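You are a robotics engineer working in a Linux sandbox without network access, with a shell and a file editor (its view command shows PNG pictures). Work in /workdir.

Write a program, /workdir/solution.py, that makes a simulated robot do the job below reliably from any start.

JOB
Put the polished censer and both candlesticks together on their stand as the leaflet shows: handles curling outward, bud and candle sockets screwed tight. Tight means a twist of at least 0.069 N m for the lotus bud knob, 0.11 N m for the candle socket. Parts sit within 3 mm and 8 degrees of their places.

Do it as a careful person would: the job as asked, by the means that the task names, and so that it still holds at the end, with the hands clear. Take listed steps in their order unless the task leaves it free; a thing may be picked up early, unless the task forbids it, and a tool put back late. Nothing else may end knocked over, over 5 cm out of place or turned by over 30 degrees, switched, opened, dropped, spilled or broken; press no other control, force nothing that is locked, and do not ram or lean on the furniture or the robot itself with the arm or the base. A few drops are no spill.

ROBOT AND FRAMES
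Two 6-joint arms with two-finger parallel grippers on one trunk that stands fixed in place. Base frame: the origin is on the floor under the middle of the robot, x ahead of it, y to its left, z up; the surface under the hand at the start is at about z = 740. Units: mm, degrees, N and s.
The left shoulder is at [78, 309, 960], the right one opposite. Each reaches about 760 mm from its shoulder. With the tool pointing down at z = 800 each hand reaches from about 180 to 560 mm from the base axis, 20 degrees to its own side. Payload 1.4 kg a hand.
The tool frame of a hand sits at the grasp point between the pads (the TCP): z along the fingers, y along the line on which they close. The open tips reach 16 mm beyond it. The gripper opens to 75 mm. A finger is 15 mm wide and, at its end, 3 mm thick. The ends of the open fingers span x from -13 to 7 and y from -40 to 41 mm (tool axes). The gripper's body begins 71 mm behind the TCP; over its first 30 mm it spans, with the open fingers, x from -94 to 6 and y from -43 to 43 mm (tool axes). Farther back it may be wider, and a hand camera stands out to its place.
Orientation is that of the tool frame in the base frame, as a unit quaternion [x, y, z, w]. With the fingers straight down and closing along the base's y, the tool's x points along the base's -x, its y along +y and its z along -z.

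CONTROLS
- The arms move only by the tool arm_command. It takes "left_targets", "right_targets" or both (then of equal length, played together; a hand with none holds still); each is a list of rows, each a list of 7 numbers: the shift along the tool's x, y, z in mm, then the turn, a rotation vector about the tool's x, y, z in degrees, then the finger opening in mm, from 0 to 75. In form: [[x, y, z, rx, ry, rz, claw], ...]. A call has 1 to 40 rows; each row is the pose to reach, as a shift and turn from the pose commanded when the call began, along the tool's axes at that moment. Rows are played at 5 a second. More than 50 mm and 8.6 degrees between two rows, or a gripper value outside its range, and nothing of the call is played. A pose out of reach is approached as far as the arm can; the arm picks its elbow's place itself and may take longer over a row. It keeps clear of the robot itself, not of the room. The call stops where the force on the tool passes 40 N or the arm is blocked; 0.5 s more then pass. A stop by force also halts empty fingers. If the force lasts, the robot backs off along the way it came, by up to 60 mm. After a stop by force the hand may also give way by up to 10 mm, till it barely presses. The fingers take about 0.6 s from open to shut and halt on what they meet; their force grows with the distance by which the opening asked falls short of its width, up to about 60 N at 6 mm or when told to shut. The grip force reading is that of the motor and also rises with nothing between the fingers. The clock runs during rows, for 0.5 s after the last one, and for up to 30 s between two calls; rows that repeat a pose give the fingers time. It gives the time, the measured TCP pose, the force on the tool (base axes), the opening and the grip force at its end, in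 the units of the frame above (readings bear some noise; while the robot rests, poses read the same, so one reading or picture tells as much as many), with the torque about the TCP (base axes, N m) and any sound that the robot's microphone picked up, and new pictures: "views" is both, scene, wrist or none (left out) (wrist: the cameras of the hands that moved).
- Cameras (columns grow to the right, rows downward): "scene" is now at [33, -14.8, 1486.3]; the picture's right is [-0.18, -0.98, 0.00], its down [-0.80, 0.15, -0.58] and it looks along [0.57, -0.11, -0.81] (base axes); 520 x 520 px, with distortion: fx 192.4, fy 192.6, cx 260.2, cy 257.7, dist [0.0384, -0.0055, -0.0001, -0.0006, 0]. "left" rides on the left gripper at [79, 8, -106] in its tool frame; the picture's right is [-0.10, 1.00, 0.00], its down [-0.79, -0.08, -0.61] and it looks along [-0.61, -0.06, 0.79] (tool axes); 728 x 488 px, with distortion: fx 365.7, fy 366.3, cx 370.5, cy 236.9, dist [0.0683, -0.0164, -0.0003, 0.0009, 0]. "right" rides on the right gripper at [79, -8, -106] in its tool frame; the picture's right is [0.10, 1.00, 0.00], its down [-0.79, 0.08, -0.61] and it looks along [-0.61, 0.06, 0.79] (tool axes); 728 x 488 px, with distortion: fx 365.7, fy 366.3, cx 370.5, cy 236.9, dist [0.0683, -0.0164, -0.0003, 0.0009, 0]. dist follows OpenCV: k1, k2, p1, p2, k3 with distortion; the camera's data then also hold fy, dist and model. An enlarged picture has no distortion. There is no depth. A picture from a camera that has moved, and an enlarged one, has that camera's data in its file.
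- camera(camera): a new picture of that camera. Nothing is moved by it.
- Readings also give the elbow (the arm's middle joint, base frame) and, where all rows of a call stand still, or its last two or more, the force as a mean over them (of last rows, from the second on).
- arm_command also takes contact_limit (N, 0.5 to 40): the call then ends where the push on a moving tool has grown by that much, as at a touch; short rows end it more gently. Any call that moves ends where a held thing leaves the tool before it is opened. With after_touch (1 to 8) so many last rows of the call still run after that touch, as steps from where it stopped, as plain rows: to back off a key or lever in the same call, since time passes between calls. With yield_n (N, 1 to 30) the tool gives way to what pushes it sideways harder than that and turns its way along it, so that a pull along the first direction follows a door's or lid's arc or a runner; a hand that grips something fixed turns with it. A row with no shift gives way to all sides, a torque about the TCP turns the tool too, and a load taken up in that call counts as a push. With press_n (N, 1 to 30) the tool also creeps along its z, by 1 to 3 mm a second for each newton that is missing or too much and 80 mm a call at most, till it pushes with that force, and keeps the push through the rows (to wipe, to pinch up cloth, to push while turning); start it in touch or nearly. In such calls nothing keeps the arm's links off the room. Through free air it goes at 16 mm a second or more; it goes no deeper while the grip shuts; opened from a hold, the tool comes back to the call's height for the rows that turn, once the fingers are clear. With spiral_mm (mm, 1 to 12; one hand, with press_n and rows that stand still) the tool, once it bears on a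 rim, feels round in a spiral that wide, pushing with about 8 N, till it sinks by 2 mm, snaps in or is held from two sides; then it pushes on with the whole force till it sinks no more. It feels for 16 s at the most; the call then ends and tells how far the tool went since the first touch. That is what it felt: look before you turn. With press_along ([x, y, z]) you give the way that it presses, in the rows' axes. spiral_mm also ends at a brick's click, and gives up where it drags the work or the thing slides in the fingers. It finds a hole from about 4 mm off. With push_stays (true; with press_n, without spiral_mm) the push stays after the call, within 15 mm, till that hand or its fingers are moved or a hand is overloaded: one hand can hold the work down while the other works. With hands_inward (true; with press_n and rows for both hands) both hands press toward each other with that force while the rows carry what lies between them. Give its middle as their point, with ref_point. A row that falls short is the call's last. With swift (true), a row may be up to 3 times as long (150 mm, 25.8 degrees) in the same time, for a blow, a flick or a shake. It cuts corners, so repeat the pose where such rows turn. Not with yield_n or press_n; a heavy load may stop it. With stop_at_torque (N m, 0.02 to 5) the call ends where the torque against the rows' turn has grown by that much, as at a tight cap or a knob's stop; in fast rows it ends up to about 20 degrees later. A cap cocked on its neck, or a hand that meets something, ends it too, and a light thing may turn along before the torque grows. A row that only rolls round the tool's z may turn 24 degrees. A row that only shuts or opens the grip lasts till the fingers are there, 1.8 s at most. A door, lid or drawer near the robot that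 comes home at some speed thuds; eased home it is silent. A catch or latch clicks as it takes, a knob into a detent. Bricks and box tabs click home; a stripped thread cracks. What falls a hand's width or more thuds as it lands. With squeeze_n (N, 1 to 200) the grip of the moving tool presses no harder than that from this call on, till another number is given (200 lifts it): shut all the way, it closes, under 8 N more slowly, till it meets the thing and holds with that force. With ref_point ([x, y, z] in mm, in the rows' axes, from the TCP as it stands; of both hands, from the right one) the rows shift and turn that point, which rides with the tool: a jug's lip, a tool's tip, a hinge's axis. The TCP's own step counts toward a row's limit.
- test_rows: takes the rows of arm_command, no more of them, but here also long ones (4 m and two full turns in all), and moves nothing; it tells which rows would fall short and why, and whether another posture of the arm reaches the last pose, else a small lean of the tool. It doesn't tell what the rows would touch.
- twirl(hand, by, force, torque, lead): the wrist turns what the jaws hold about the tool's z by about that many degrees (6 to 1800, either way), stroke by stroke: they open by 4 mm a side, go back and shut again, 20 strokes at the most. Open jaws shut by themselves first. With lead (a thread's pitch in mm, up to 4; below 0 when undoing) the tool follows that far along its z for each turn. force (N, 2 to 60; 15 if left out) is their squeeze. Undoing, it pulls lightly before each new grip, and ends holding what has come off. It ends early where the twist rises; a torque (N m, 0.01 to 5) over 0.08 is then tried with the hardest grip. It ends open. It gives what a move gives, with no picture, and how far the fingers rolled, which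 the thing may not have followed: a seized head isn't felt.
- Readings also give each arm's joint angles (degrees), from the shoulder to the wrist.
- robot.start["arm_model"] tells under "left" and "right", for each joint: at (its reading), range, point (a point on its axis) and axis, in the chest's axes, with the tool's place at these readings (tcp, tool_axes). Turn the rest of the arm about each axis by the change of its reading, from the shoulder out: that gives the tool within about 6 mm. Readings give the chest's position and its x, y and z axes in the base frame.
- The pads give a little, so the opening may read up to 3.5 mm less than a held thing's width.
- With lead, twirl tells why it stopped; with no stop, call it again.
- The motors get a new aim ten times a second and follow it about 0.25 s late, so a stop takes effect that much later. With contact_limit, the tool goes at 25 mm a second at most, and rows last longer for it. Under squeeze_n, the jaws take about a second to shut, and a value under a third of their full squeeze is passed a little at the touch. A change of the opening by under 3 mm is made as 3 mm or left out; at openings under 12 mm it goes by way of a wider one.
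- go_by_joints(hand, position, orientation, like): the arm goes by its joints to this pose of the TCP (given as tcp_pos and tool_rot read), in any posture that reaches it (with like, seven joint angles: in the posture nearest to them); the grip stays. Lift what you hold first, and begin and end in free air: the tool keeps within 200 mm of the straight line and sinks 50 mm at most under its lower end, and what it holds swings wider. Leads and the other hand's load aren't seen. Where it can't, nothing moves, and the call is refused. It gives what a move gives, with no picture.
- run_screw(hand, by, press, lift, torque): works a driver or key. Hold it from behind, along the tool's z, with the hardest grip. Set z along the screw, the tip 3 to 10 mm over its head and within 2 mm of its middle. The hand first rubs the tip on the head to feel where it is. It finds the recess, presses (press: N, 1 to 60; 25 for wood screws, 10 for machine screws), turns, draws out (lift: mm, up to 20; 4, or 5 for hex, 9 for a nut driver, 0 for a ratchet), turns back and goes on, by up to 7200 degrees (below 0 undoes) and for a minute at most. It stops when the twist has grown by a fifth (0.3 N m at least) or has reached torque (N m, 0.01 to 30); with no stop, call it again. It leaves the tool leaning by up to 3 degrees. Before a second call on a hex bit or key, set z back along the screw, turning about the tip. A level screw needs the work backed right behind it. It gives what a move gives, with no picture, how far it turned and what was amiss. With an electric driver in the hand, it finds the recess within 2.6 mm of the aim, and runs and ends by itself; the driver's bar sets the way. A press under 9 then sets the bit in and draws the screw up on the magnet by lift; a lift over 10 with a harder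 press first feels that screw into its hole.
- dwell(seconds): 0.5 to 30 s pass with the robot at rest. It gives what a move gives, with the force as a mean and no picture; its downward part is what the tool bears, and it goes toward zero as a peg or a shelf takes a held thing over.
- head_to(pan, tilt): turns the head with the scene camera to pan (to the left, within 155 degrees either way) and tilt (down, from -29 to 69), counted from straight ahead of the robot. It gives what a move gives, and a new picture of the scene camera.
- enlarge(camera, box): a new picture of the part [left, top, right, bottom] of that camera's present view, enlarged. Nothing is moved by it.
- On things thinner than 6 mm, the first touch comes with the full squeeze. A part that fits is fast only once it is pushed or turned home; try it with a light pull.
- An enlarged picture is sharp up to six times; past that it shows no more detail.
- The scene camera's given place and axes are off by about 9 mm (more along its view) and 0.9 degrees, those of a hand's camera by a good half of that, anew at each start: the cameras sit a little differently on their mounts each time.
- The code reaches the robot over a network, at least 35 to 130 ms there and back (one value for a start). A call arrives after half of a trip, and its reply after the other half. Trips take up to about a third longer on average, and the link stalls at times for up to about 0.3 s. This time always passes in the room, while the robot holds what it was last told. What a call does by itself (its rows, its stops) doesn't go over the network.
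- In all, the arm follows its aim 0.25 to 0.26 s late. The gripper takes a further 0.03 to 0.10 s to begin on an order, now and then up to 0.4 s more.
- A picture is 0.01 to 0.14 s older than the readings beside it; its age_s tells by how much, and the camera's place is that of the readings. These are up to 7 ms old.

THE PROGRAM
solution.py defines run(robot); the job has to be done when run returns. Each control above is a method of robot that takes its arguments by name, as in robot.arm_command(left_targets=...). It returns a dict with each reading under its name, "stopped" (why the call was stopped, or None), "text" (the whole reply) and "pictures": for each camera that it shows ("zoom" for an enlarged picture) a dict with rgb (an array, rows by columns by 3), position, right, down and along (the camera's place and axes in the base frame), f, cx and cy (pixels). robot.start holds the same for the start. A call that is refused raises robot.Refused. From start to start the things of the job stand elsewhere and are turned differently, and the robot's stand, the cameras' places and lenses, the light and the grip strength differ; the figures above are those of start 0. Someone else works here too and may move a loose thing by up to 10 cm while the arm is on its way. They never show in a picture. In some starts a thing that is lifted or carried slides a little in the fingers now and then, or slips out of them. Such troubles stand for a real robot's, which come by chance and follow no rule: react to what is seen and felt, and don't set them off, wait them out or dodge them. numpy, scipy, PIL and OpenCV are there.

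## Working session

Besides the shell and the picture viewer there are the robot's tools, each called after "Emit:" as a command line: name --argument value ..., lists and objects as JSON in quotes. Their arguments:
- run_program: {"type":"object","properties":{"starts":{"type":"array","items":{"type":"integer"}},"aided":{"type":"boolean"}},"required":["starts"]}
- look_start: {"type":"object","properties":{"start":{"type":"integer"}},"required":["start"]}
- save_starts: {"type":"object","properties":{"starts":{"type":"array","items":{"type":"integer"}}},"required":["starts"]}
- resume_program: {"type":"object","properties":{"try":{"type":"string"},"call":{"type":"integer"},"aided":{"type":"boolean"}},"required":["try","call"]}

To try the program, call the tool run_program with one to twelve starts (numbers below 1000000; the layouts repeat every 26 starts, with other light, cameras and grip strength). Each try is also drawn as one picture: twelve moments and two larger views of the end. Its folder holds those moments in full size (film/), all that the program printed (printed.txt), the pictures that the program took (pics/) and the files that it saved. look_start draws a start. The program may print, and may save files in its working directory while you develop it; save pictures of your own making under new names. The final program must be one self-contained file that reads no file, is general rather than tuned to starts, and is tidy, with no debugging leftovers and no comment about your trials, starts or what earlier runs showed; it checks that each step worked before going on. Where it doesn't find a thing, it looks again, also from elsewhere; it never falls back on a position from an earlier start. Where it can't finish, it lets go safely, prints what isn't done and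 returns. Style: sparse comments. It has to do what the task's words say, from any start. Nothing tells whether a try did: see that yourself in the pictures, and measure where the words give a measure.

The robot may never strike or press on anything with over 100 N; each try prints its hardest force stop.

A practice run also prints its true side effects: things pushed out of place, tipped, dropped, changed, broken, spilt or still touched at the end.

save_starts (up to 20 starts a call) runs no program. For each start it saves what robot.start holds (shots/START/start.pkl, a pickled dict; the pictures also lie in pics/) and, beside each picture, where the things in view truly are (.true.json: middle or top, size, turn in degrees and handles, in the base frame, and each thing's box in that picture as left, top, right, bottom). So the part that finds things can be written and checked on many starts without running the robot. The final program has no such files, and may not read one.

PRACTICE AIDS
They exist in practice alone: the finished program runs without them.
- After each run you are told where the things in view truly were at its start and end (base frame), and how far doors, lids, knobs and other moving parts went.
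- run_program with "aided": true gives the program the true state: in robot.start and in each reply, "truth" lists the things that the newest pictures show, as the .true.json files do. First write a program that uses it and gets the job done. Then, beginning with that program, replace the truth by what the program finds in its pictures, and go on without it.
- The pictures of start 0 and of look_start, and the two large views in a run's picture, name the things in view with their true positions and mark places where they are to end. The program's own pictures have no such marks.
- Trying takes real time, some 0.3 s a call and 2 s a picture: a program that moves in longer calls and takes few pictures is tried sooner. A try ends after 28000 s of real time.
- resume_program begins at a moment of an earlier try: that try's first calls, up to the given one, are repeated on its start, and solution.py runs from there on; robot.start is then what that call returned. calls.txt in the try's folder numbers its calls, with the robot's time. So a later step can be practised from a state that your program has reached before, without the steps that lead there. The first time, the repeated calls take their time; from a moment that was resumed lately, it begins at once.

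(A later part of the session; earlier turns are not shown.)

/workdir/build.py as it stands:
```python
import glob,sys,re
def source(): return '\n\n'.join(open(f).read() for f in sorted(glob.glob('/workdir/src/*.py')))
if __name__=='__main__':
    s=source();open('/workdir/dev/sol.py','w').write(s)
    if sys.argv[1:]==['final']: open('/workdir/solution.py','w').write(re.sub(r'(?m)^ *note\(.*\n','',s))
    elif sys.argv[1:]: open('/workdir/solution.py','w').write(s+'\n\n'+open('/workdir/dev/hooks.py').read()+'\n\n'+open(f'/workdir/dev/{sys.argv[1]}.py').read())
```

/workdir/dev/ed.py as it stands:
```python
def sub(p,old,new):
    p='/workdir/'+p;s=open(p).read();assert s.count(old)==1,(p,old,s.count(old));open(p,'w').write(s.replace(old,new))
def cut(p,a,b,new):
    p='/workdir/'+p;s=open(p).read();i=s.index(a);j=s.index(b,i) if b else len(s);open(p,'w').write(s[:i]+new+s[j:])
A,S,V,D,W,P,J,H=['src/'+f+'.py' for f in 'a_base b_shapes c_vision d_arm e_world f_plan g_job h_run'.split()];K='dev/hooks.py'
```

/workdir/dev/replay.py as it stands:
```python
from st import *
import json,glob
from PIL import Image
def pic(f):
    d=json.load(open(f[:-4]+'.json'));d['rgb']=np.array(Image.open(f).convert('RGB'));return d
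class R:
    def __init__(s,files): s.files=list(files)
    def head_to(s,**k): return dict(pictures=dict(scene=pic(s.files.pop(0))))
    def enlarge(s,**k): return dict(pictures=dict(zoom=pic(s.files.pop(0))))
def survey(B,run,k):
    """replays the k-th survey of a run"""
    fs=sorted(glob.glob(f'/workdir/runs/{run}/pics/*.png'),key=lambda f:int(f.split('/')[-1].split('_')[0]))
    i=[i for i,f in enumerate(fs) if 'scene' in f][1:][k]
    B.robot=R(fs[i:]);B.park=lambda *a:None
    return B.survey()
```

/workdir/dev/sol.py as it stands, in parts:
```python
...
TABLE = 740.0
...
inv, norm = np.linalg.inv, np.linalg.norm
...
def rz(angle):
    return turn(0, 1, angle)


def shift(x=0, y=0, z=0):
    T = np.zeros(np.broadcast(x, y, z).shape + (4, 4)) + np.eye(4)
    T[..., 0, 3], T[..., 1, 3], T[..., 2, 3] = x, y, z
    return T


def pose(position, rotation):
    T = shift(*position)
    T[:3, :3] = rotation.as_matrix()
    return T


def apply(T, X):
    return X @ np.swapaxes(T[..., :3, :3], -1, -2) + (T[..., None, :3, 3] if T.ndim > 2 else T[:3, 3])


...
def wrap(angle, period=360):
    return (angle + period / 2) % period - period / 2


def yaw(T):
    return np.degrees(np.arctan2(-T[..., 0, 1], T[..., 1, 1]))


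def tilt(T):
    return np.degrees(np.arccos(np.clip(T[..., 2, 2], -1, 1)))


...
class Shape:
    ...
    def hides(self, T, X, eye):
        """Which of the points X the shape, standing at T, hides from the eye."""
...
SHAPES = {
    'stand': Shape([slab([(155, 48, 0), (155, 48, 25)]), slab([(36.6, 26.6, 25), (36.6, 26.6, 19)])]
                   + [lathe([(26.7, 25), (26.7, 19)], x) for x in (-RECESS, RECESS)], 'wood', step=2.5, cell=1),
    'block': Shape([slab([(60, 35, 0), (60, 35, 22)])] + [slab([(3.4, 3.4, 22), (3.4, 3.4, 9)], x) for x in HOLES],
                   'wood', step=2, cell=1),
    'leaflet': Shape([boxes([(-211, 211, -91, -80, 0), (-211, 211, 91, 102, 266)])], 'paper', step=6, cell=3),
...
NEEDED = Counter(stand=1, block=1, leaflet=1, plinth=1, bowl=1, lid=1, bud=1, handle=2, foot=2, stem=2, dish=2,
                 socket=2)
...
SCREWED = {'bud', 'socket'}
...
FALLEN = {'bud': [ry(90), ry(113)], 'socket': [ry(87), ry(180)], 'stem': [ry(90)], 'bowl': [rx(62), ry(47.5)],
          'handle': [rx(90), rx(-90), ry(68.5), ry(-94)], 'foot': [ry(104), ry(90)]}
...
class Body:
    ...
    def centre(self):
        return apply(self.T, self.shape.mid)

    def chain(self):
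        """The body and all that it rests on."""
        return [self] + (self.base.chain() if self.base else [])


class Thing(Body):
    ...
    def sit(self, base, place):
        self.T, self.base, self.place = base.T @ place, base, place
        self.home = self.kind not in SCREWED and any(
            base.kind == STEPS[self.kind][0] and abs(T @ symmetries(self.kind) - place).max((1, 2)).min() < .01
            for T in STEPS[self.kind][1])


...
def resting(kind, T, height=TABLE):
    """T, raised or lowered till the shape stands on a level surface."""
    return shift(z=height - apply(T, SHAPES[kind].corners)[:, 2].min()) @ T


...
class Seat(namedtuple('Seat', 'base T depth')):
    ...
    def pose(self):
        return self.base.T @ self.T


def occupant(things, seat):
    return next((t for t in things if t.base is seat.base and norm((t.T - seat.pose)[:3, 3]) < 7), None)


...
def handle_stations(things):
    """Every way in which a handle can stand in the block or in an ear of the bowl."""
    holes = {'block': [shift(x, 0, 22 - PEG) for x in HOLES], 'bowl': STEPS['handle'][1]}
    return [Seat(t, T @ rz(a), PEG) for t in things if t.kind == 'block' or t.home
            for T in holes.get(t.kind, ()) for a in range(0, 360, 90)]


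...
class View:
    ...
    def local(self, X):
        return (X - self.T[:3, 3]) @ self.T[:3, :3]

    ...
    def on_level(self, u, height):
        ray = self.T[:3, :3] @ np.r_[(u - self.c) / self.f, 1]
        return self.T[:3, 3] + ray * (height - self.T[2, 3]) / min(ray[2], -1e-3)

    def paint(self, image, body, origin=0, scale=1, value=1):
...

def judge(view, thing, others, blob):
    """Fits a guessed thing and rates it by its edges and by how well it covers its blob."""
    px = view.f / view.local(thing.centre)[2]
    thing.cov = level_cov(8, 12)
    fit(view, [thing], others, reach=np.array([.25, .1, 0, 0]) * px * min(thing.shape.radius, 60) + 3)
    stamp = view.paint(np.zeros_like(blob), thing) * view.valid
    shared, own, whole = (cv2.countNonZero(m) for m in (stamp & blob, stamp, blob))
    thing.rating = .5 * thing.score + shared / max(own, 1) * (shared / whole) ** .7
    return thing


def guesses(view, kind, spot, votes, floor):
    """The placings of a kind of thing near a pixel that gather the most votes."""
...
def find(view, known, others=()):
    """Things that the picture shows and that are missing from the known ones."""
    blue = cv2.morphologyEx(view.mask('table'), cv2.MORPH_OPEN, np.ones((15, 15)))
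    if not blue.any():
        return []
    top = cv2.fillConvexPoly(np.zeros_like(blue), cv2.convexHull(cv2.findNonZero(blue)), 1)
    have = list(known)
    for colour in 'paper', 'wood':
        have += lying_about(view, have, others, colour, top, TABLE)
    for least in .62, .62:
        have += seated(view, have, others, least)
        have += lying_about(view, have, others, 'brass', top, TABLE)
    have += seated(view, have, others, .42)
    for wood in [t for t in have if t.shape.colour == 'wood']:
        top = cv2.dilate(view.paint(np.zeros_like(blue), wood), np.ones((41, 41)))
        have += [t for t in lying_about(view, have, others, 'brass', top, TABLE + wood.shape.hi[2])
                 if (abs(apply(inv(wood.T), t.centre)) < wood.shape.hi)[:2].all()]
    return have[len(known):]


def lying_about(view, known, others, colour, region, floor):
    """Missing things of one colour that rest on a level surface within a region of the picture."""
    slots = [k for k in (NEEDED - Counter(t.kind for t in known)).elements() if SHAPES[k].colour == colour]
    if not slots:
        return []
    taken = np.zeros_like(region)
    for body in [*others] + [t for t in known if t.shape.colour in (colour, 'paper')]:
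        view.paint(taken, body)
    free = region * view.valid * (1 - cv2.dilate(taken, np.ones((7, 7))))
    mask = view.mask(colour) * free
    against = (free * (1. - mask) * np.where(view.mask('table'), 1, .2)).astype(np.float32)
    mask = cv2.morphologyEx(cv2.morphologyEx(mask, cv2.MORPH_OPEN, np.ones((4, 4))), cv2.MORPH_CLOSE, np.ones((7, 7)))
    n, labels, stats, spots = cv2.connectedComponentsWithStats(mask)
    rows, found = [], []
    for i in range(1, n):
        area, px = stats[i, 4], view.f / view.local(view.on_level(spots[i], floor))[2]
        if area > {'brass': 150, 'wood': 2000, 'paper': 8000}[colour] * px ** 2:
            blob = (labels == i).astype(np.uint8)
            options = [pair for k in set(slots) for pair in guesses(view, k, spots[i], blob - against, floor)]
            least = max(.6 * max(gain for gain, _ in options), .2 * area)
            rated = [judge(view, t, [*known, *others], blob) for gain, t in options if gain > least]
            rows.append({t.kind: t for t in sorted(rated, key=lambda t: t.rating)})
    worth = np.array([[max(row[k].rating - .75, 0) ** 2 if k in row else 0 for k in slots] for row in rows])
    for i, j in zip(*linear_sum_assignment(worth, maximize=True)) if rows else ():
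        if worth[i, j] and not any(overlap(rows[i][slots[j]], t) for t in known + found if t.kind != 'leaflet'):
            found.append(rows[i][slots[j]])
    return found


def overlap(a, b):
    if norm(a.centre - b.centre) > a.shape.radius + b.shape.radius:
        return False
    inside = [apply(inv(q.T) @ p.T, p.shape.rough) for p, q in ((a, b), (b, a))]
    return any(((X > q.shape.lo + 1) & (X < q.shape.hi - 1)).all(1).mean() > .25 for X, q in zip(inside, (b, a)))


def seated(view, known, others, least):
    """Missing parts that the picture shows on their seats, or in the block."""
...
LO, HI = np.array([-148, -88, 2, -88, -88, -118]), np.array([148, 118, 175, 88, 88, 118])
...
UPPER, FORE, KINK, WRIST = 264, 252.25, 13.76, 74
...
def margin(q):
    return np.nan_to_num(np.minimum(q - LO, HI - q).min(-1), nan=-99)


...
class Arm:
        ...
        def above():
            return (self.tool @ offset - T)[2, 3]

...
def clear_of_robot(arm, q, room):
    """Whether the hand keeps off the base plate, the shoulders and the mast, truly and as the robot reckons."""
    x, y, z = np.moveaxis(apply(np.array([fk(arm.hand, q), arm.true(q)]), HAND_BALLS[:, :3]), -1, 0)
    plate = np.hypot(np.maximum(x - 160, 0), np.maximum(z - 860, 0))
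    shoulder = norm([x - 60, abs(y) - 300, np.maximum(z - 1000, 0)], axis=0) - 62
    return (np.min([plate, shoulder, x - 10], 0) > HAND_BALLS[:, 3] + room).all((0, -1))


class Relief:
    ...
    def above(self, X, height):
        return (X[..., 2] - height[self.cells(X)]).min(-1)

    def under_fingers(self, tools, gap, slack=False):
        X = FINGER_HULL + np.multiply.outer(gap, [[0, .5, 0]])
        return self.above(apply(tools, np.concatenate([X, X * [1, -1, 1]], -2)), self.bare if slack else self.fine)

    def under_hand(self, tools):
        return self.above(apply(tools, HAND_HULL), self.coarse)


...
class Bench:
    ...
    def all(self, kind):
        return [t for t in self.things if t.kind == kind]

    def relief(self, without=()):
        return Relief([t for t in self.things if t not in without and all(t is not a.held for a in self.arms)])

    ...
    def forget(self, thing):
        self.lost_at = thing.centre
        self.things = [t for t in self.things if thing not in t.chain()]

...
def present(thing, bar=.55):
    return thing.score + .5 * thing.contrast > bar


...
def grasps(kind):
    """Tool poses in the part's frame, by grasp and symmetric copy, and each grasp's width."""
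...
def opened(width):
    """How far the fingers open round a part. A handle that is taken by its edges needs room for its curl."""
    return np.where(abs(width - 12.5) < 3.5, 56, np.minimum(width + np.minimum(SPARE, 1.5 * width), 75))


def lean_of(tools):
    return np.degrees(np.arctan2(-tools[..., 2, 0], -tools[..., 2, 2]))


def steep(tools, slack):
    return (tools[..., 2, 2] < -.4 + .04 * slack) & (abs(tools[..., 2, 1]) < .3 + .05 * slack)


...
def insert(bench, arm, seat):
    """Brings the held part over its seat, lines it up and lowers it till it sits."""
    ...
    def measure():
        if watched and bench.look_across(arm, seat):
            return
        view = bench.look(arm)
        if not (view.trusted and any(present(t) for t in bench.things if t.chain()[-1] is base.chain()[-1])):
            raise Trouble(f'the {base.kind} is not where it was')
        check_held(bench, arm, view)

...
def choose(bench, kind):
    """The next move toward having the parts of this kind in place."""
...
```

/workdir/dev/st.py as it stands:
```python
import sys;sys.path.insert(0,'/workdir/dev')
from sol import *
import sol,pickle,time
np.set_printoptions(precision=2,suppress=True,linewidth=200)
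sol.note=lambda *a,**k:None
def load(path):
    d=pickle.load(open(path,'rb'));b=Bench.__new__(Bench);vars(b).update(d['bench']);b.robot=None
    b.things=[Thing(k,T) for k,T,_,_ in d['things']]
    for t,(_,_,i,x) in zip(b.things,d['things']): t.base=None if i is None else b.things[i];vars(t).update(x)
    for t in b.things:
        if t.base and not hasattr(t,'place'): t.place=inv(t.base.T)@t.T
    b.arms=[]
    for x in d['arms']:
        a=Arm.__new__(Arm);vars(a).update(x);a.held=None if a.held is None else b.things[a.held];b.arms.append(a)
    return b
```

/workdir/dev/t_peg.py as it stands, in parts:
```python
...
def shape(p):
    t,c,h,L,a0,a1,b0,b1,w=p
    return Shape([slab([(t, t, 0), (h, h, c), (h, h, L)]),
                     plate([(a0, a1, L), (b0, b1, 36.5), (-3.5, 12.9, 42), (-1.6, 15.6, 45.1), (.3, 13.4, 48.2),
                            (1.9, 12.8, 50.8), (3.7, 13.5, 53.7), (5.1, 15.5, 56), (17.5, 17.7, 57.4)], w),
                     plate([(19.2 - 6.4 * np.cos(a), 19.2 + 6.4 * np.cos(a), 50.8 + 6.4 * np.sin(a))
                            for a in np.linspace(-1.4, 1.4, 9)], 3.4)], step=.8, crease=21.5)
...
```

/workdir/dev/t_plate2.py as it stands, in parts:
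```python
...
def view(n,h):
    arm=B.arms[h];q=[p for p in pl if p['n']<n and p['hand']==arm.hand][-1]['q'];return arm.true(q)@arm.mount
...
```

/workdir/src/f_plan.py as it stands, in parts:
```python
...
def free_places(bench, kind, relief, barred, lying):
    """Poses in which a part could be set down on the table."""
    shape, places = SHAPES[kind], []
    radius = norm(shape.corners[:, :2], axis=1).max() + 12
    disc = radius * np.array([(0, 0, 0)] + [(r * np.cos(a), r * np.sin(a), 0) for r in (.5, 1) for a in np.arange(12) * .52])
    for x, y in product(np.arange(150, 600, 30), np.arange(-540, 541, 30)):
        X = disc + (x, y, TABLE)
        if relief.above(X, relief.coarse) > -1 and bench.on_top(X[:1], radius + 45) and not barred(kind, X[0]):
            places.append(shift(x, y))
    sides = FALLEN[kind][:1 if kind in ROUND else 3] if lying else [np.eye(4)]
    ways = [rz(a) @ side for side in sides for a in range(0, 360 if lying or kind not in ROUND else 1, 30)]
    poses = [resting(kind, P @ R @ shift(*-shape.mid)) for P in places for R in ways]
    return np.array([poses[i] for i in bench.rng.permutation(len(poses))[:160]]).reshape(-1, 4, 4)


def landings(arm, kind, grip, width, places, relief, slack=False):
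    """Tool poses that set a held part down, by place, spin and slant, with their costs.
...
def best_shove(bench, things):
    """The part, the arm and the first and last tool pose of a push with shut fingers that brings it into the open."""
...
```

View /workdir/v/a.png

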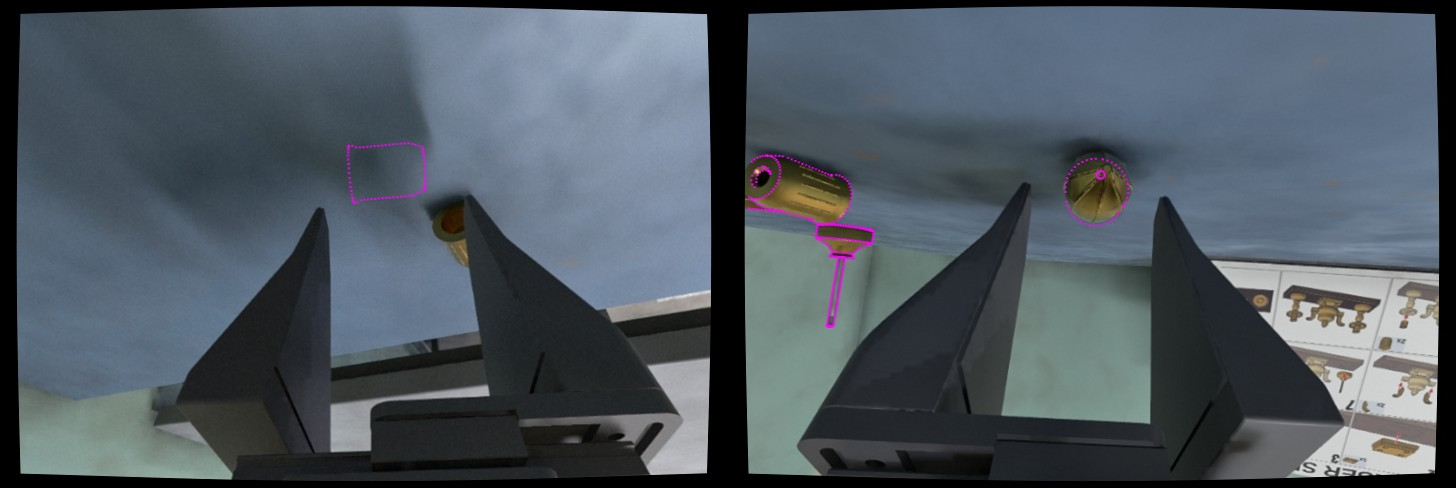

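```bash
cd /workdir; cat > /tmp/e3.py <<'EOF'
import sys;sys.path.insert(0,'/workdir/dev')
from ed import *
cut(V,"    for colour in 'paper', 'wood':\n        have += lying_about","def overlap(",'''    for colour in 'paper', 'wood':
        have += lying_about(view, have, others, colour, top)
    for least in .62, .62:
        have += seated(view, have, others, least)
        have += lying_about(view, have, others, 'brass', top)
    have += seated(view, have, others, .42)
    return have[len(known):]


def floor_at(X, woods, border=0):
    """The height of the table, or of the wooden thing that stands on it, under a point."""
    return TABLE + max([w.shape.hi[2] for w in woods if (abs(apply(inv(w.T), X)) < w.shape.hi + border)[:2].all()] + [0])


def lying_about(view, known, others, colour, region):
    """Missing things of one colour that rest on a level surface within a region of the picture."""
    slots = [k for k in (NEEDED - Counter(t.kind for t in known)).elements() if SHAPES[k].colour == colour]
    if not slots:
        return []
    woods = [t for t in known if t.shape.colour == 'wood' and colour == 'brass']
    taken = np.zeros_like(region)
    for body in [*others] + [t for t in known if t.shape.colour in (colour, 'paper')]:
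        view.paint(taken, body)
    free = region * view.valid * (1 - cv2.dilate(taken, np.ones((7, 7))))
    mask = view.mask(colour) * free
    against = (free * (1. - mask) * np.where(view.mask('table'), 1, .2)).astype(np.float32)
    mask = cv2.morphologyEx(cv2.morphologyEx(mask, cv2.MORPH_OPEN, np.ones((4, 4))), cv2.MORPH_CLOSE, np.ones((7, 7)))
    n, labels, stats, spots = cv2.connectedComponentsWithStats(mask)
    rows, found = [], []
    for i in range(1, n):
        area, px = stats[i, 4], view.f / view.local(view.on_level(spots[i], TABLE))[2]
        if area > {'brass': 150, 'wood': 2000, 'paper': 8000}[colour] * px ** 2:
            blob = (labels == i).astype(np.uint8)
            floors = {TABLE, floor_at(view.on_level(spots[i], TABLE + 35), woods, 25)}
            options = [(gain, t) for kind, floor in product(set(slots), floors)
                       for gain, t in guesses(view, kind, spots[i], blob - against, floor)
                       if floor in (floor_at(t.centre, woods, -4), floor_at(t.centre, woods, 6))]
            least = max([.6 * gain for gain, _ in options] + [.2 * area])
            rated = [judge(view, t, [*known, *others], woods, blob) for gain, t in options if gain > least]
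            rows.append({t.kind: t for t in sorted(rated, key=lambda t: t.rating)})
    worth = np.array([[max(row[k].rating - .75, 0) ** 2 if k in row else 0 for k in slots] for row in rows])
    for i, j in zip(*linear_sum_assignment(worth, maximize=True)) if rows else ():
        if worth[i, j] and not any(overlap(rows[i][slots[j]], t) for t in known + found if t.kind != 'leaflet'):
            found.append(rows[i][slots[j]])
    return found


''')
sub(V,"def judge(view, thing, others, blob):","def judge(view, thing, others, woods, blob):")
sub(V,'''    stamp = view.paint(np.zeros_like(blob), thing) * view.valid
''','''    stamp = view.paint(np.zeros_like(blob), thing) * view.valid
    for wood in woods:
        if wood.shape.hides(wood.T, apply(thing.T, thing.shape.rough), view.T[:3, 3]).mean() > .05:
            view.paint(stamp, wood, value=0)
''')
sub(J,"any(present(t) for t in bench.things if t.chain()[-1] is base.chain()[-1])","any(present(t, .45) for t in bench.things if t.chain()[-1] is base.chain()[-1])")
EOF
python /tmp/e3.py; python build.py; cd dev; cat > t_28.py <<'EOF'
from replay import *
for k in (2,3,4,5,-1):
    B=load('/workdir/runs/054_start28/state_6.pkl')
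    h=[t for t in B.all('handle') if not t.home][0];B.forget(h)
    survey(B,'054_start28',k);h=[t for t in B.all('handle') if not t.home][0]
    print(h.centre,tilt(h.T),yaw(h.T),h.base,h.rating)
del B.park;B.robot=None;pickle.dump(B,open('/tmp/b28.pkl','wb'))
for sb in (0,2):
    B.setbacks=sb
    try: t,m,s=choose(B,'handle');print(t.kind,m.cost,m.arm.hand,m.width,lean_of(t.T@m.tool),type(m.places))
    except Trouble as e: print(e)
EOF
OPENBLAS_NUM_THREADS=1 python t_28.py; ls; cat t_find.py 2>/dev/null | head -40
```

```text
[600.09 407.02 778.4 ] 3.818191820832846e-06 6.1930615208039015 <sol.Thing object at 0x7fc91cb87750> 1.180469136868009
[616.94 464.5  776.47] 94.00000012736989 2.8370030590938855 None 1.0625233306017965
[616.95 464.5  776.47] 94.00000012516112 2.8415331405228237 None 1.059229292170718
[616.96 464.5  776.47] 94.00000012573817 2.8198609661141627 None 1.0550491504559945
[616.95 464.51 776.47] 94.00000012742753 2.824267720332327 None 1.0643249655389493
no handle is within reach
no handle is within reach
__pycache__
ac.py
armfit.py
armfit2.py
armfit3.py
ba.out
ba.py
calcams.pkl
calcams.py
campose.py
cams.pkl
chaos.json
chk.py
dbg.py
ed.py
finger.json
fingerfit.py
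geom.json
hand.py
hooks.py
ins.py
kin.py
layouts.py
lg.sh
models.py
mosaic.py
mosaics.pkl
plays.py
plot.py
replay.py
show.py
sol.py
st.py
survey_fit.py
t_22.py
t_28.py
t_7.py
t_across.py
t_back.py
t_back2.py
t_body.py
t_c.py
t_cal.py
t_cliff.py
t_d.py
t_drift.py
t_drift2.py
t_ear.py
t_ear2.py
t_far.py
t_find.py
t_flat.py
t_fr.py
t_fr2.py
t_h.py
t_held.py
t_hv.py
t_hv2.py
t_hv3.py
t_hv4.py
t_hyst.py
t_leaf.py
t_lie.py
t_lie2.py
t_low.py
t_mask.py
t_meet.py
t_peg.py
t_pl.py
t_plate.py
t_plate2.py
t_plate3.py
t_plate4.py
t_plate5.py
t_probe.py
t_reach.py
t_reh.py
t_route.py
t_s2.py
t_seats.py
t_slip.py
t_stable.py
t_stand.py
t_vp.py
t_watch.py
twists.py
views.pkl
vis.py
x1.py
x10.py
x2.py
x3.py
x4.py
x5.py
x6.py
x7.py
x8.py
x9.py
import time;t=time.time()
from sol import *
from dbg import *
print('import',time.time()-t)
M=pickle.load(open('mosaics.pkl','rb'));ims=[]
for s,(m,truth) in M.items():
    t=time.time();v=View(m);T=find(v,[]);t=time.time()-t
    print(s,f'{t:.1f}s missing',dict(NEEDED-Counter(b.kind for b in T)),' '.join(f'{b.kind[:4]}{b.rating:.2f}'+''.join(f'({k[:3]}{r:.2f})' for k,r in getattr(b,'alt',{}).items() if k!=b.kind and r>b.rating-.25) for b in T))
    for b in T: b.cov=level_cov(15,5);b.base=None
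    fit(v,[b for b in T if b.kind!='leaflet'],camera=spread([6,6,9,.9,.9,.9]),reach=(8,4,3,3))
    A,B=[],[];msg=''
    for tr in truth:
        c=[b for b in T if b.kind==kind_of(tr)]
        if not c: continue
        b=min(c,key=lambda b:norm(b.centre-tr['centre']));A.append(b.centre[:2]);B.append(tr['centre'][:2])
        if b.kind not in ROUND or tr['tilt']>45: msg+=f" {b.kind[:4]} {wrap(yaw(b.T)-tr['yaw'],360 if b.kind in('handle','bud','socket') else 180):.0f}"
    A,B=np.array(A),np.array(B);a=(A-A.mean(0))@[1,1j];b=(B-B.mean(0))@[1,1j];k=(a.conj()@b)/(a.conj()@a)
    print('   off',(A-B).mean(0),'rot %.2f scale %.4f'%(np.degrees(np.angle(k)),abs(k)),'res',abs(a*k/abs(k)-b).round(1),msg)
    ims.append(overlay(globals(),v,T))
```

```bash
cd /workdir; sed -i 's/sides = FALLEN\[kind\]\[:1 if kind in ROUND else 3\] if lying/sides = FALLEN[kind][:1 if kind in ROUND else None] if lying/' src/f_plan.py; python build.py; cd dev; cat > t_fall.py <<'EOF'
from st import *
def step(B,kind):
    t,m,s=choose(B,kind)
    if isinstance(m.places,np.ndarray):
        c=landings(m.arm,t.kind,inv(m.tool),m.width,m.places,B.relief([t]),True)[1].min((1,2))+m.onward
        t.T,t.base=m.places[c.argmin()],None;t.lifts+=1
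        return f'{t.kind[:4]}>table(t{tilt(t.T):.0f},w{m.width},c{m.cost:.0f})'
    seat=m.places or s;t.sit(seat.base,seat.T);t.lifts+=1
    if t.kind in SCREWED: t.home=True
    return f'{t.kind[:4]}>{seat.base.kind}(w{m.width},l{lean_of(t.T@m.tool):.0f},c{m.cost:.0f})'
def solve(B,h):
    msg=[]
    for i in range(9):
        if h.home: return True,msg
        try: msg.append(step(B,h.kind))
        except Trouble as e:
            B.setbacks+=1;msg.append('x')
            if B.setbacks%3==0:
                try: t,arm,a,b=best_shove(B,[h]);d=(b-a)[:3,3]*45/56;h.T=shift(*d)@h.T;h.T=resting(h.kind,h.T,floor_at(h.centre,B.all('block')+B.all('stand')));msg.append('shove')
                except Trouble: msg.append('noshove');return False,msg
    return h.home,msg
if __name__=='__main__':
    B=pickle.load(open('/tmp/b28.pkl','rb'));B.setbacks=0
    print(solve(B,[t for t in B.all('handle') if not t.home][0]))
    rng=np.random.default_rng(int(sys.argv[1]))
    for run in sys.argv[2:]:
        for i in range(8):
            B=load(f'/workdir/runs/{run}/state_6.pkl');B.setbacks=0
            h=[t for t in B.all('handle') if not t.home][0];blk=B.all('block')[0]
            while True:
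                k=i%4;c=h.centre[:2]+rng.normal(0,35,2);T=shift(*c)@rz(rng.uniform(0,360))@FALLEN['handle'][k]@shift(*-h.shape.mid)
                T=resting('handle',T,floor_at(apply(T,h.shape.mid),[blk]));rel=B.relief([h])
                if rel.above(apply(T,h.shape.rough),rel.bare)>-1.5: break
            h.T,h.base=T,None;t0=time.time()
            print(run,k,h.centre.round(),round(float(yaw(T))),*solve(B,h),round(time.time()-t0),flush=True)
EOF
(OPENBLAS_NUM_THREADS=1 python t_fall.py 0 054_start28 054_start26 049_start20 > /tmp/f1.txt &  OPENBLAS_NUM_THREADS=1 python t_fall.py 1 054_start27 054_start29 052_start22 > /tmp/f2.txt; wait); cat /tmp/f1.txt /tmp/f2.txt | tr -d "'"
```

```text
(True, [x, x, hand>table(t94,w6,c43), hand>block(w6,l60,c34), hand>bowl(w6,l20,c6)])
054_start28 0 [600. 459. 765.] 15 False [x, x, x, shove, x, x, x, shove, x, x, x, shove] 19
054_start28 1 [599. 445. 765.] -31 False [x, x, x, shove, x, x, x, shove, x, x, x, shove] 18
054_start28 2 [514. 456. 747.] -97 True [hand>block(w6,l45,c11), hand>bowl(w6,l20,c2)] 1
054_start28 3 [570. 444. 776.] -165 True [x, x, hand>table(t94,w6,c47), hand>block(w6,l60,c34), hand>bowl(w6,l20,c6)] 5
054_start28 0 [563. 447. 765.] -126 False [x, x, x, shove, x, x, x, shove, x, x, x, shove] 18
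054_start28 1 [560. 456. 765.] 49 False [x, x, x, shove, x, x, x, noshove] 10
054_start28 2 [614. 471. 769.] 112 False [x, x, x, shove, x, x, x, shove, x, x, x, shove] 16
054_start28 3 [573. 459. 776.] -24 True [x, x, hand>table(t94,w6,c42), hand>block(w6,l60,c34), hand>bowl(w6,l20,c6)] 5
054_start26 0 [674. 147. 743.] 116 True [x, x, x, shove, hand>table(t90,w14,c80), hand>bowl(w14,l-60,c54), hand>bowl(w6,l10,c19)] 7
054_start26 1 [611. 242. 765.] -136 True [hand>table(t90,w14,c57), hand>bowl(w14,l-55,c38), hand>bowl(w6,l30,c5)] 1
054_start26 2 [685. 237. 747.] -77 False [x, x, x, shove, x, x, x, noshove] 10
054_start26 3 [580. 190. 776.] 21 True [hand>bowl(w6,l-60,c15)] 0
054_start26 0 [605. 202. 765.] -118 True [x, x, hand>bowl(w14,l-60,c53), hand>bowl(w6,l10,c19)] 3
054_start26 1 [545. 192. 743.] -26 True [hand>table(t90,w14,c55), hand>bowl(w14,l-55,c37), hand>bowl(w6,l30,c5)] 2
054_start26 2 [642. 254. 769.] -2 True [hand>table(t68,w6,c21), hand>block(w6,l35,c14), hand>bowl(w6,l25,c5)] 1
054_start26 3 [599. 223. 776.] -87 True [x, x, x, shove, hand>bowl(w6,l-60,c34)] 6
049_start20 0 [643. 458. 743.] -77 True [x, x, x, shove, hand>table(t90,w14,c79), hand>block(w14,l55,c40), hand>bowl(w6,l25,c4)] 6
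049_start20 1 [560. 414. 765.] -104 True [x, x, hand>table(t90,w14,c94), hand>block(w14,l55,c75), hand>bowl(w6,l15,c42)] 4
049_start20 2 [595. 472. 769.] -98 True [x, x, x, shove, hand>bowl(w6,l25,c11)] 5
049_start20 3 [547. 511. 754.] 5 True [x, x, x, shove, foot>table(t0,w6,c11), hand>table(t94,w6,c80), hand>block(w6,l60,c72), hand>bowl(w6,l15,c42)] 15
049_start20 0 [628. 437. 743.] -15 False [x, x, x, shove, x, x, x, shove, x, x, x, shove] 15
049_start20 1 [553. 405. 765.] 84 True [x, x, hand>table(t90,w14,c93), hand>block(w14,l55,c75), hand>bowl(w6,l15,c42)] 4
049_start20 2 [548. 474. 769.] -139 True [hand>table(t68,w6,c19), hand>block(w6,l40,c12), hand>bowl(w6,l20,c3)] 1
049_start20 3 [587. 431. 776.] 6 True [x, x, hand>table(t94,w6,c80), hand>block(w6,l60,c72), hand>bowl(w6,l15,c40)] 4
(True, [x, x, hand>table(t94,w6,c43), hand>block(w6,l60,c34), hand>bowl(w6,l20,c6)])
054_start27 0 [531. 428. 765.] 52 False [stem>table(t0,w24,c5), stem>table(t0,w24,c5), stem>table(t0,w24,c5), stem>table(t0,w24,c5), stem>table(t0,w24,c5), stem>table(t0,w24,c5), stem>table(t0,w24,c5), stem>table(t0,w24,c5), stem>table(t0,w24,c5)] 86
054_start27 1 [500. 420. 765.] -162 False [stem>table(t0,w24,c5), stem>table(t0,w24,c5), stem>table(t0,w24,c5), stem>table(t0,w24,c5), stem>table(t0,w24,c5), stem>table(t0,w24,c5), stem>table(t0,w24,c5), stem>table(t0,w24,c5), stem>table(t0,w24,c5)] 84
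054_start27 2 [529. 400. 769.] -166 True [hand>block(w6,l-20,c9), hand>bowl(w6,l15,c1)] 1
054_start27 3 [493. 393. 776.] 109 True [hand>bowl(w6,l55,c11)] 0
054_start27 0 [540. 401. 765.] 145 False [stem>table(t0,w24,c5), stem>table(t0,w24,c5), stem>table(t0,w24,c5), stem>table(t0,w24,c5), stem>table(t0,w24,c5), stem>table(t0,w24,c5), stem>table(t0,w24,c5), stem>table(t0,w24,c5), stem>table(t0,w24,c5)] 79
054_start27 1 [491. 390. 765.] -90 False [stem>table(t0,w24,c5), stem>table(t0,w24,c5), stem>table(t0,w24,c5), stem>table(t0,w24,c5), stem>table(t0,w24,c5), stem>table(t0,w24,c5), stem>table(t0,w24,c5), stem>table(t0,w24,c5), stem>table(t0,w24,c5)] 77
054_start27 2 [509. 444. 747.] -7 False [x, x, x, noshove] 4
054_start27 3 [504. 407. 776.] -11 True [hand>bowl(w6,l-65,c16)] 1
054_start29 0 [499. 319. 765.] -136 True [hand>table(t90,w14,c52), hand>block(w14,l55,c36), hand>bowl(w6,l-0,c2)] 1
054_start29 1 [490. 317. 765.] -30 True [hand>table(t90,w14,c51), hand>block(w14,l55,c34), hand>bowl(w6,l15,c1)] 1
054_start29 2 [526. 227. 769.] 165 True [hand>block(w6,l-30,c10), hand>bowl(w6,l15,c2)] 1
054_start29 3 [509. 249. 776.] -53 True [hand>bowl(w6,l-40,c12)] 0
054_start29 0 [479. 243. 765.] -58 True [hand>table(t90,w14,c53), hand>block(w14,l55,c36), hand>bowl(w6,l-0,c2)] 1
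054_start29 1 [499. 248. 765.] -89 True [hand>table(t90,w14,c51), hand>block(w14,l55,c34), hand>bowl(w6,l15,c1)] 1
054_start29 2 [485. 266. 769.] -114 True [hand>table(t68,w6,c17), hand>block(w6,l-30,c10), hand>bowl(w6,l15,c2)] 1
054_start29 3 [514. 216. 776.] -71 True [hand>bowl(w6,l-45,c13)] 0
052_start22 0 [422. 195. 765.] -52 True [hand>block(w14,l55,c34), hand>bowl(w6,l15,c1)] 1
052_start22 1 [428. 166. 765.] -128 True [hand>table(t90,w14,c50), hand>block(w14,l55,c33), hand>bowl(w6,l15,c0)] 2
052_start22 2 [405. 126. 769.] 101 True [hand>block(w6,l-20,c10), hand>bowl(w6,l15,c1)] 1
052_start22 3 [423. 173. 776.] -70 True [hand>table(t94,w6,c16), hand>bowl(w6,l60,c10)] 1
052_start22 0 [429. 136. 765.] -148 True [hand>table(t90,w14,c50), hand>block(w14,l55,c33), hand>bowl(w6,l15,c1)] 2
052_start22 1 [448. 196. 765.] -29 True [hand>block(w14,l55,c33), hand>bowl(w6,l15,c0)] 1
052_start22 2 [397. 195. 769.] -63 True [hand>table(t68,w6,c17), hand>block(w6,l-25,c11), hand>bowl(w6,l15,c1)] 2
052_start22 3 [417. 164. 776.] 114 True [hand>table(t94,w6,c15), hand>bowl(w6,l60,c9)] 1
```

```bash
cd /workdir/dev; cat > t_fall2.py <<'EOF'
from st import *
G,w=grasps('handle');li=lean_of(G[:,0]@np.eye(4))
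def why(arm,T,width,rel):
    q=arm.solve(np.array([T,shift(z=25)@T]))
    if not steep(T,True): return 'steep'
    if margin(q).min()<2: return 'reach' if np.isnan(q).any() else 'joint%d'%np.minimum(q-LO,HI-q).min(0).argmin()
    if q[:,2].min()-KINK<10: return 'bend'
    if min(rel.under_fingers(T,g,True) for g in(width,opened(width)))<0: return 'fing'
    if rel.under_hand(T)<4: return 'hand%.0f'%rel.under_hand(T)
    if not clear_of_robot(arm,q,1).all(): return 'robot'
    return 'OK'
for run in sys.argv[1:]:
    B=load(f'/workdir/runs/{run}/state_6.pkl');B.setbacks=2
    h=[t for t in B.all('handle') if not t.home][0];B.things.remove(h);rel=B.relief();print(run,[(t.kind[:4],*t.centre[:2].round().astype(int).tolist()) for t in B.things if not t.base])
    for s in handle_stations(B.things):
        if occupant(B.things,s): continue
        out=[]
        for g in np.flatnonzero(w>6):
            T=s.pose@G[g,0];l=round(float(lean_of(T)))
            if abs(l)<66 and np.cross(T[:3,1],(0,0,1))@np.ones(3)*0==0:
                r=[why(a,T,14,rel) for a in B.arms]
                if not all(x.startswith(('reach','joint')) for x in r): out.append(f'{l}:{r[0]}/{r[1]}')
        if round(float(wrap(yaw(s.T))))in(0,90): print('  ',s.base.kind,s.pose[:2,3].round(),round(float(yaw(s.pose))),' '.join(out))
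EOF
OPENBLAS_NUM_THREADS=1 python t_fall2.py 054_start28 054_start27 054_start26 049_start20
```

```text
054_start28 [('leaf', 870, -26), ('bloc', 588, 434), ('stan', 457, 120), ('stem', 677, 205), ('sock', 680, -212), ('sock', 591, 290), ('dish', 579, -69), ('foot', 553, -197), ('dish', 441, 525), ('stem', 394, -203), ('foot', 357, 361)]
   block [590. 406.] 95 55:OK/reach 60:hand3/reach 65:hand-9/reach
   block [590. 406.] -175 
   block [585. 462.] 95 55:OK/reach 60:hand3/reach 65:hand-9/reach
   block [585. 462.] -175 
   bowl [480. 158.] 59 55:fing/reach 60:fing/reach 65:fing/reach
   bowl [480. 158.] 149 -65:fing/joint5 -60:fing/joint5 -55:fing/joint5 55:fing/fing 60:fing/fing 65:fing/fing
054_start27 [('leaf', 791, 81), ('bloc', 500, 376), ('stan', 439, 84), ('stem', 565, -363), ('sock', 531, -248), ('foot', 453, -202), ('sock', 457, 553), ('dish', 368, -390), ('foot', 363, 304), ('stem', 346, 433), ('dish', 304, 186)]
   block [490. 349.] 70 55:hand-40/reach 60:hand-52/reach 65:hand-64/reach
   block [490. 349.] 160 -65:fing/reach -60:fing/reach -55:fing/reach 55:hand-10/reach 60:hand-22/reach 65:hand-34/reach
   block [509. 402.] 70 55:hand-40/reach 60:hand-52/reach 65:hand-64/reach
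   block [509. 402.] 160 -65:fing/reach -60:fing/reach -55:fing/reach 55:hand-2/reach 60:hand-15/reach 65:hand-28/reach
   bowl [439. 127.] 90 55:fing/fing 60:fing/fing 65:fing/fing
   bowl [439. 127.] 180 55:OK/reach 60:OK/reach 65:OK/reach -65:OK/reach -60:OK/reach -55:OK/reach 55:joint5/fing 60:reach/fing 65:reach/fing
054_start26 [('leaf', 882, 42), ('stan', 376, 157), ('bloc', 614, 219), ('dish', 641, -332), ('foot', 448, -182), ('stem', 499, 238), ('sock', 502, 120), ('sock', 429, -270), ('dish', 537, 329), ('foot', 381, -497), ('stem', 344, -195)]
   block [612. 191.] 86 55:hand-27/reach 60:hand-38/reach 65:hand-49/reach
   block [612. 191.] 176 
   block [615. 247.] 86 55:hand-27/reach 60:hand-38/reach 65:hand-64/reach
   block [615. 247.] 176 
   bowl [381. 201.] 84 -65:joint5/fing -60:joint5/bend 55:fing/reach 60:fing/reach 65:fing/fing
   bowl [381. 201.] 174 55:OK/reach 60:OK/reach -65:OK/reach -60:OK/reach -55:OK/reach 55:joint5/fing 60:joint5/fing 65:joint5/fing
049_start20 [('leaf', 857, 42), ('bloc', 552, 431), ('stan', 433, 162), ('dish', 652, 90), ('foot', 623, 4), ('sock', 454, -84), ('stem', 490, -226), ('sock', 510, -91), ('stem', 436, 386), ('foot', 356, 302), ('dish', 323, -309)]
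   block [540. 406.] 64 55:OK/reach 60:hand3/reach 65:hand-9/reach
   block [540. 406.] 154 55:hand-10/reach 60:hand-22/reach 65:hand-34/reach
   block [564. 456.] 64 55:OK/reach 60:hand3/reach 65:hand-9/reach
   block [564. 456.] 154 55:hand-2/reach 60:hand-15/reach 65:hand-28/reach
   bowl [456. 200.] 59 55:fing/reach 60:fing/reach 65:fing/reach
   bowl [456. 200.] 149 -65:fing/joint5 -60:fing/joint5 -55:fing/joint5 55:fing/fing 60:fing/fing 65:fing/fing
```

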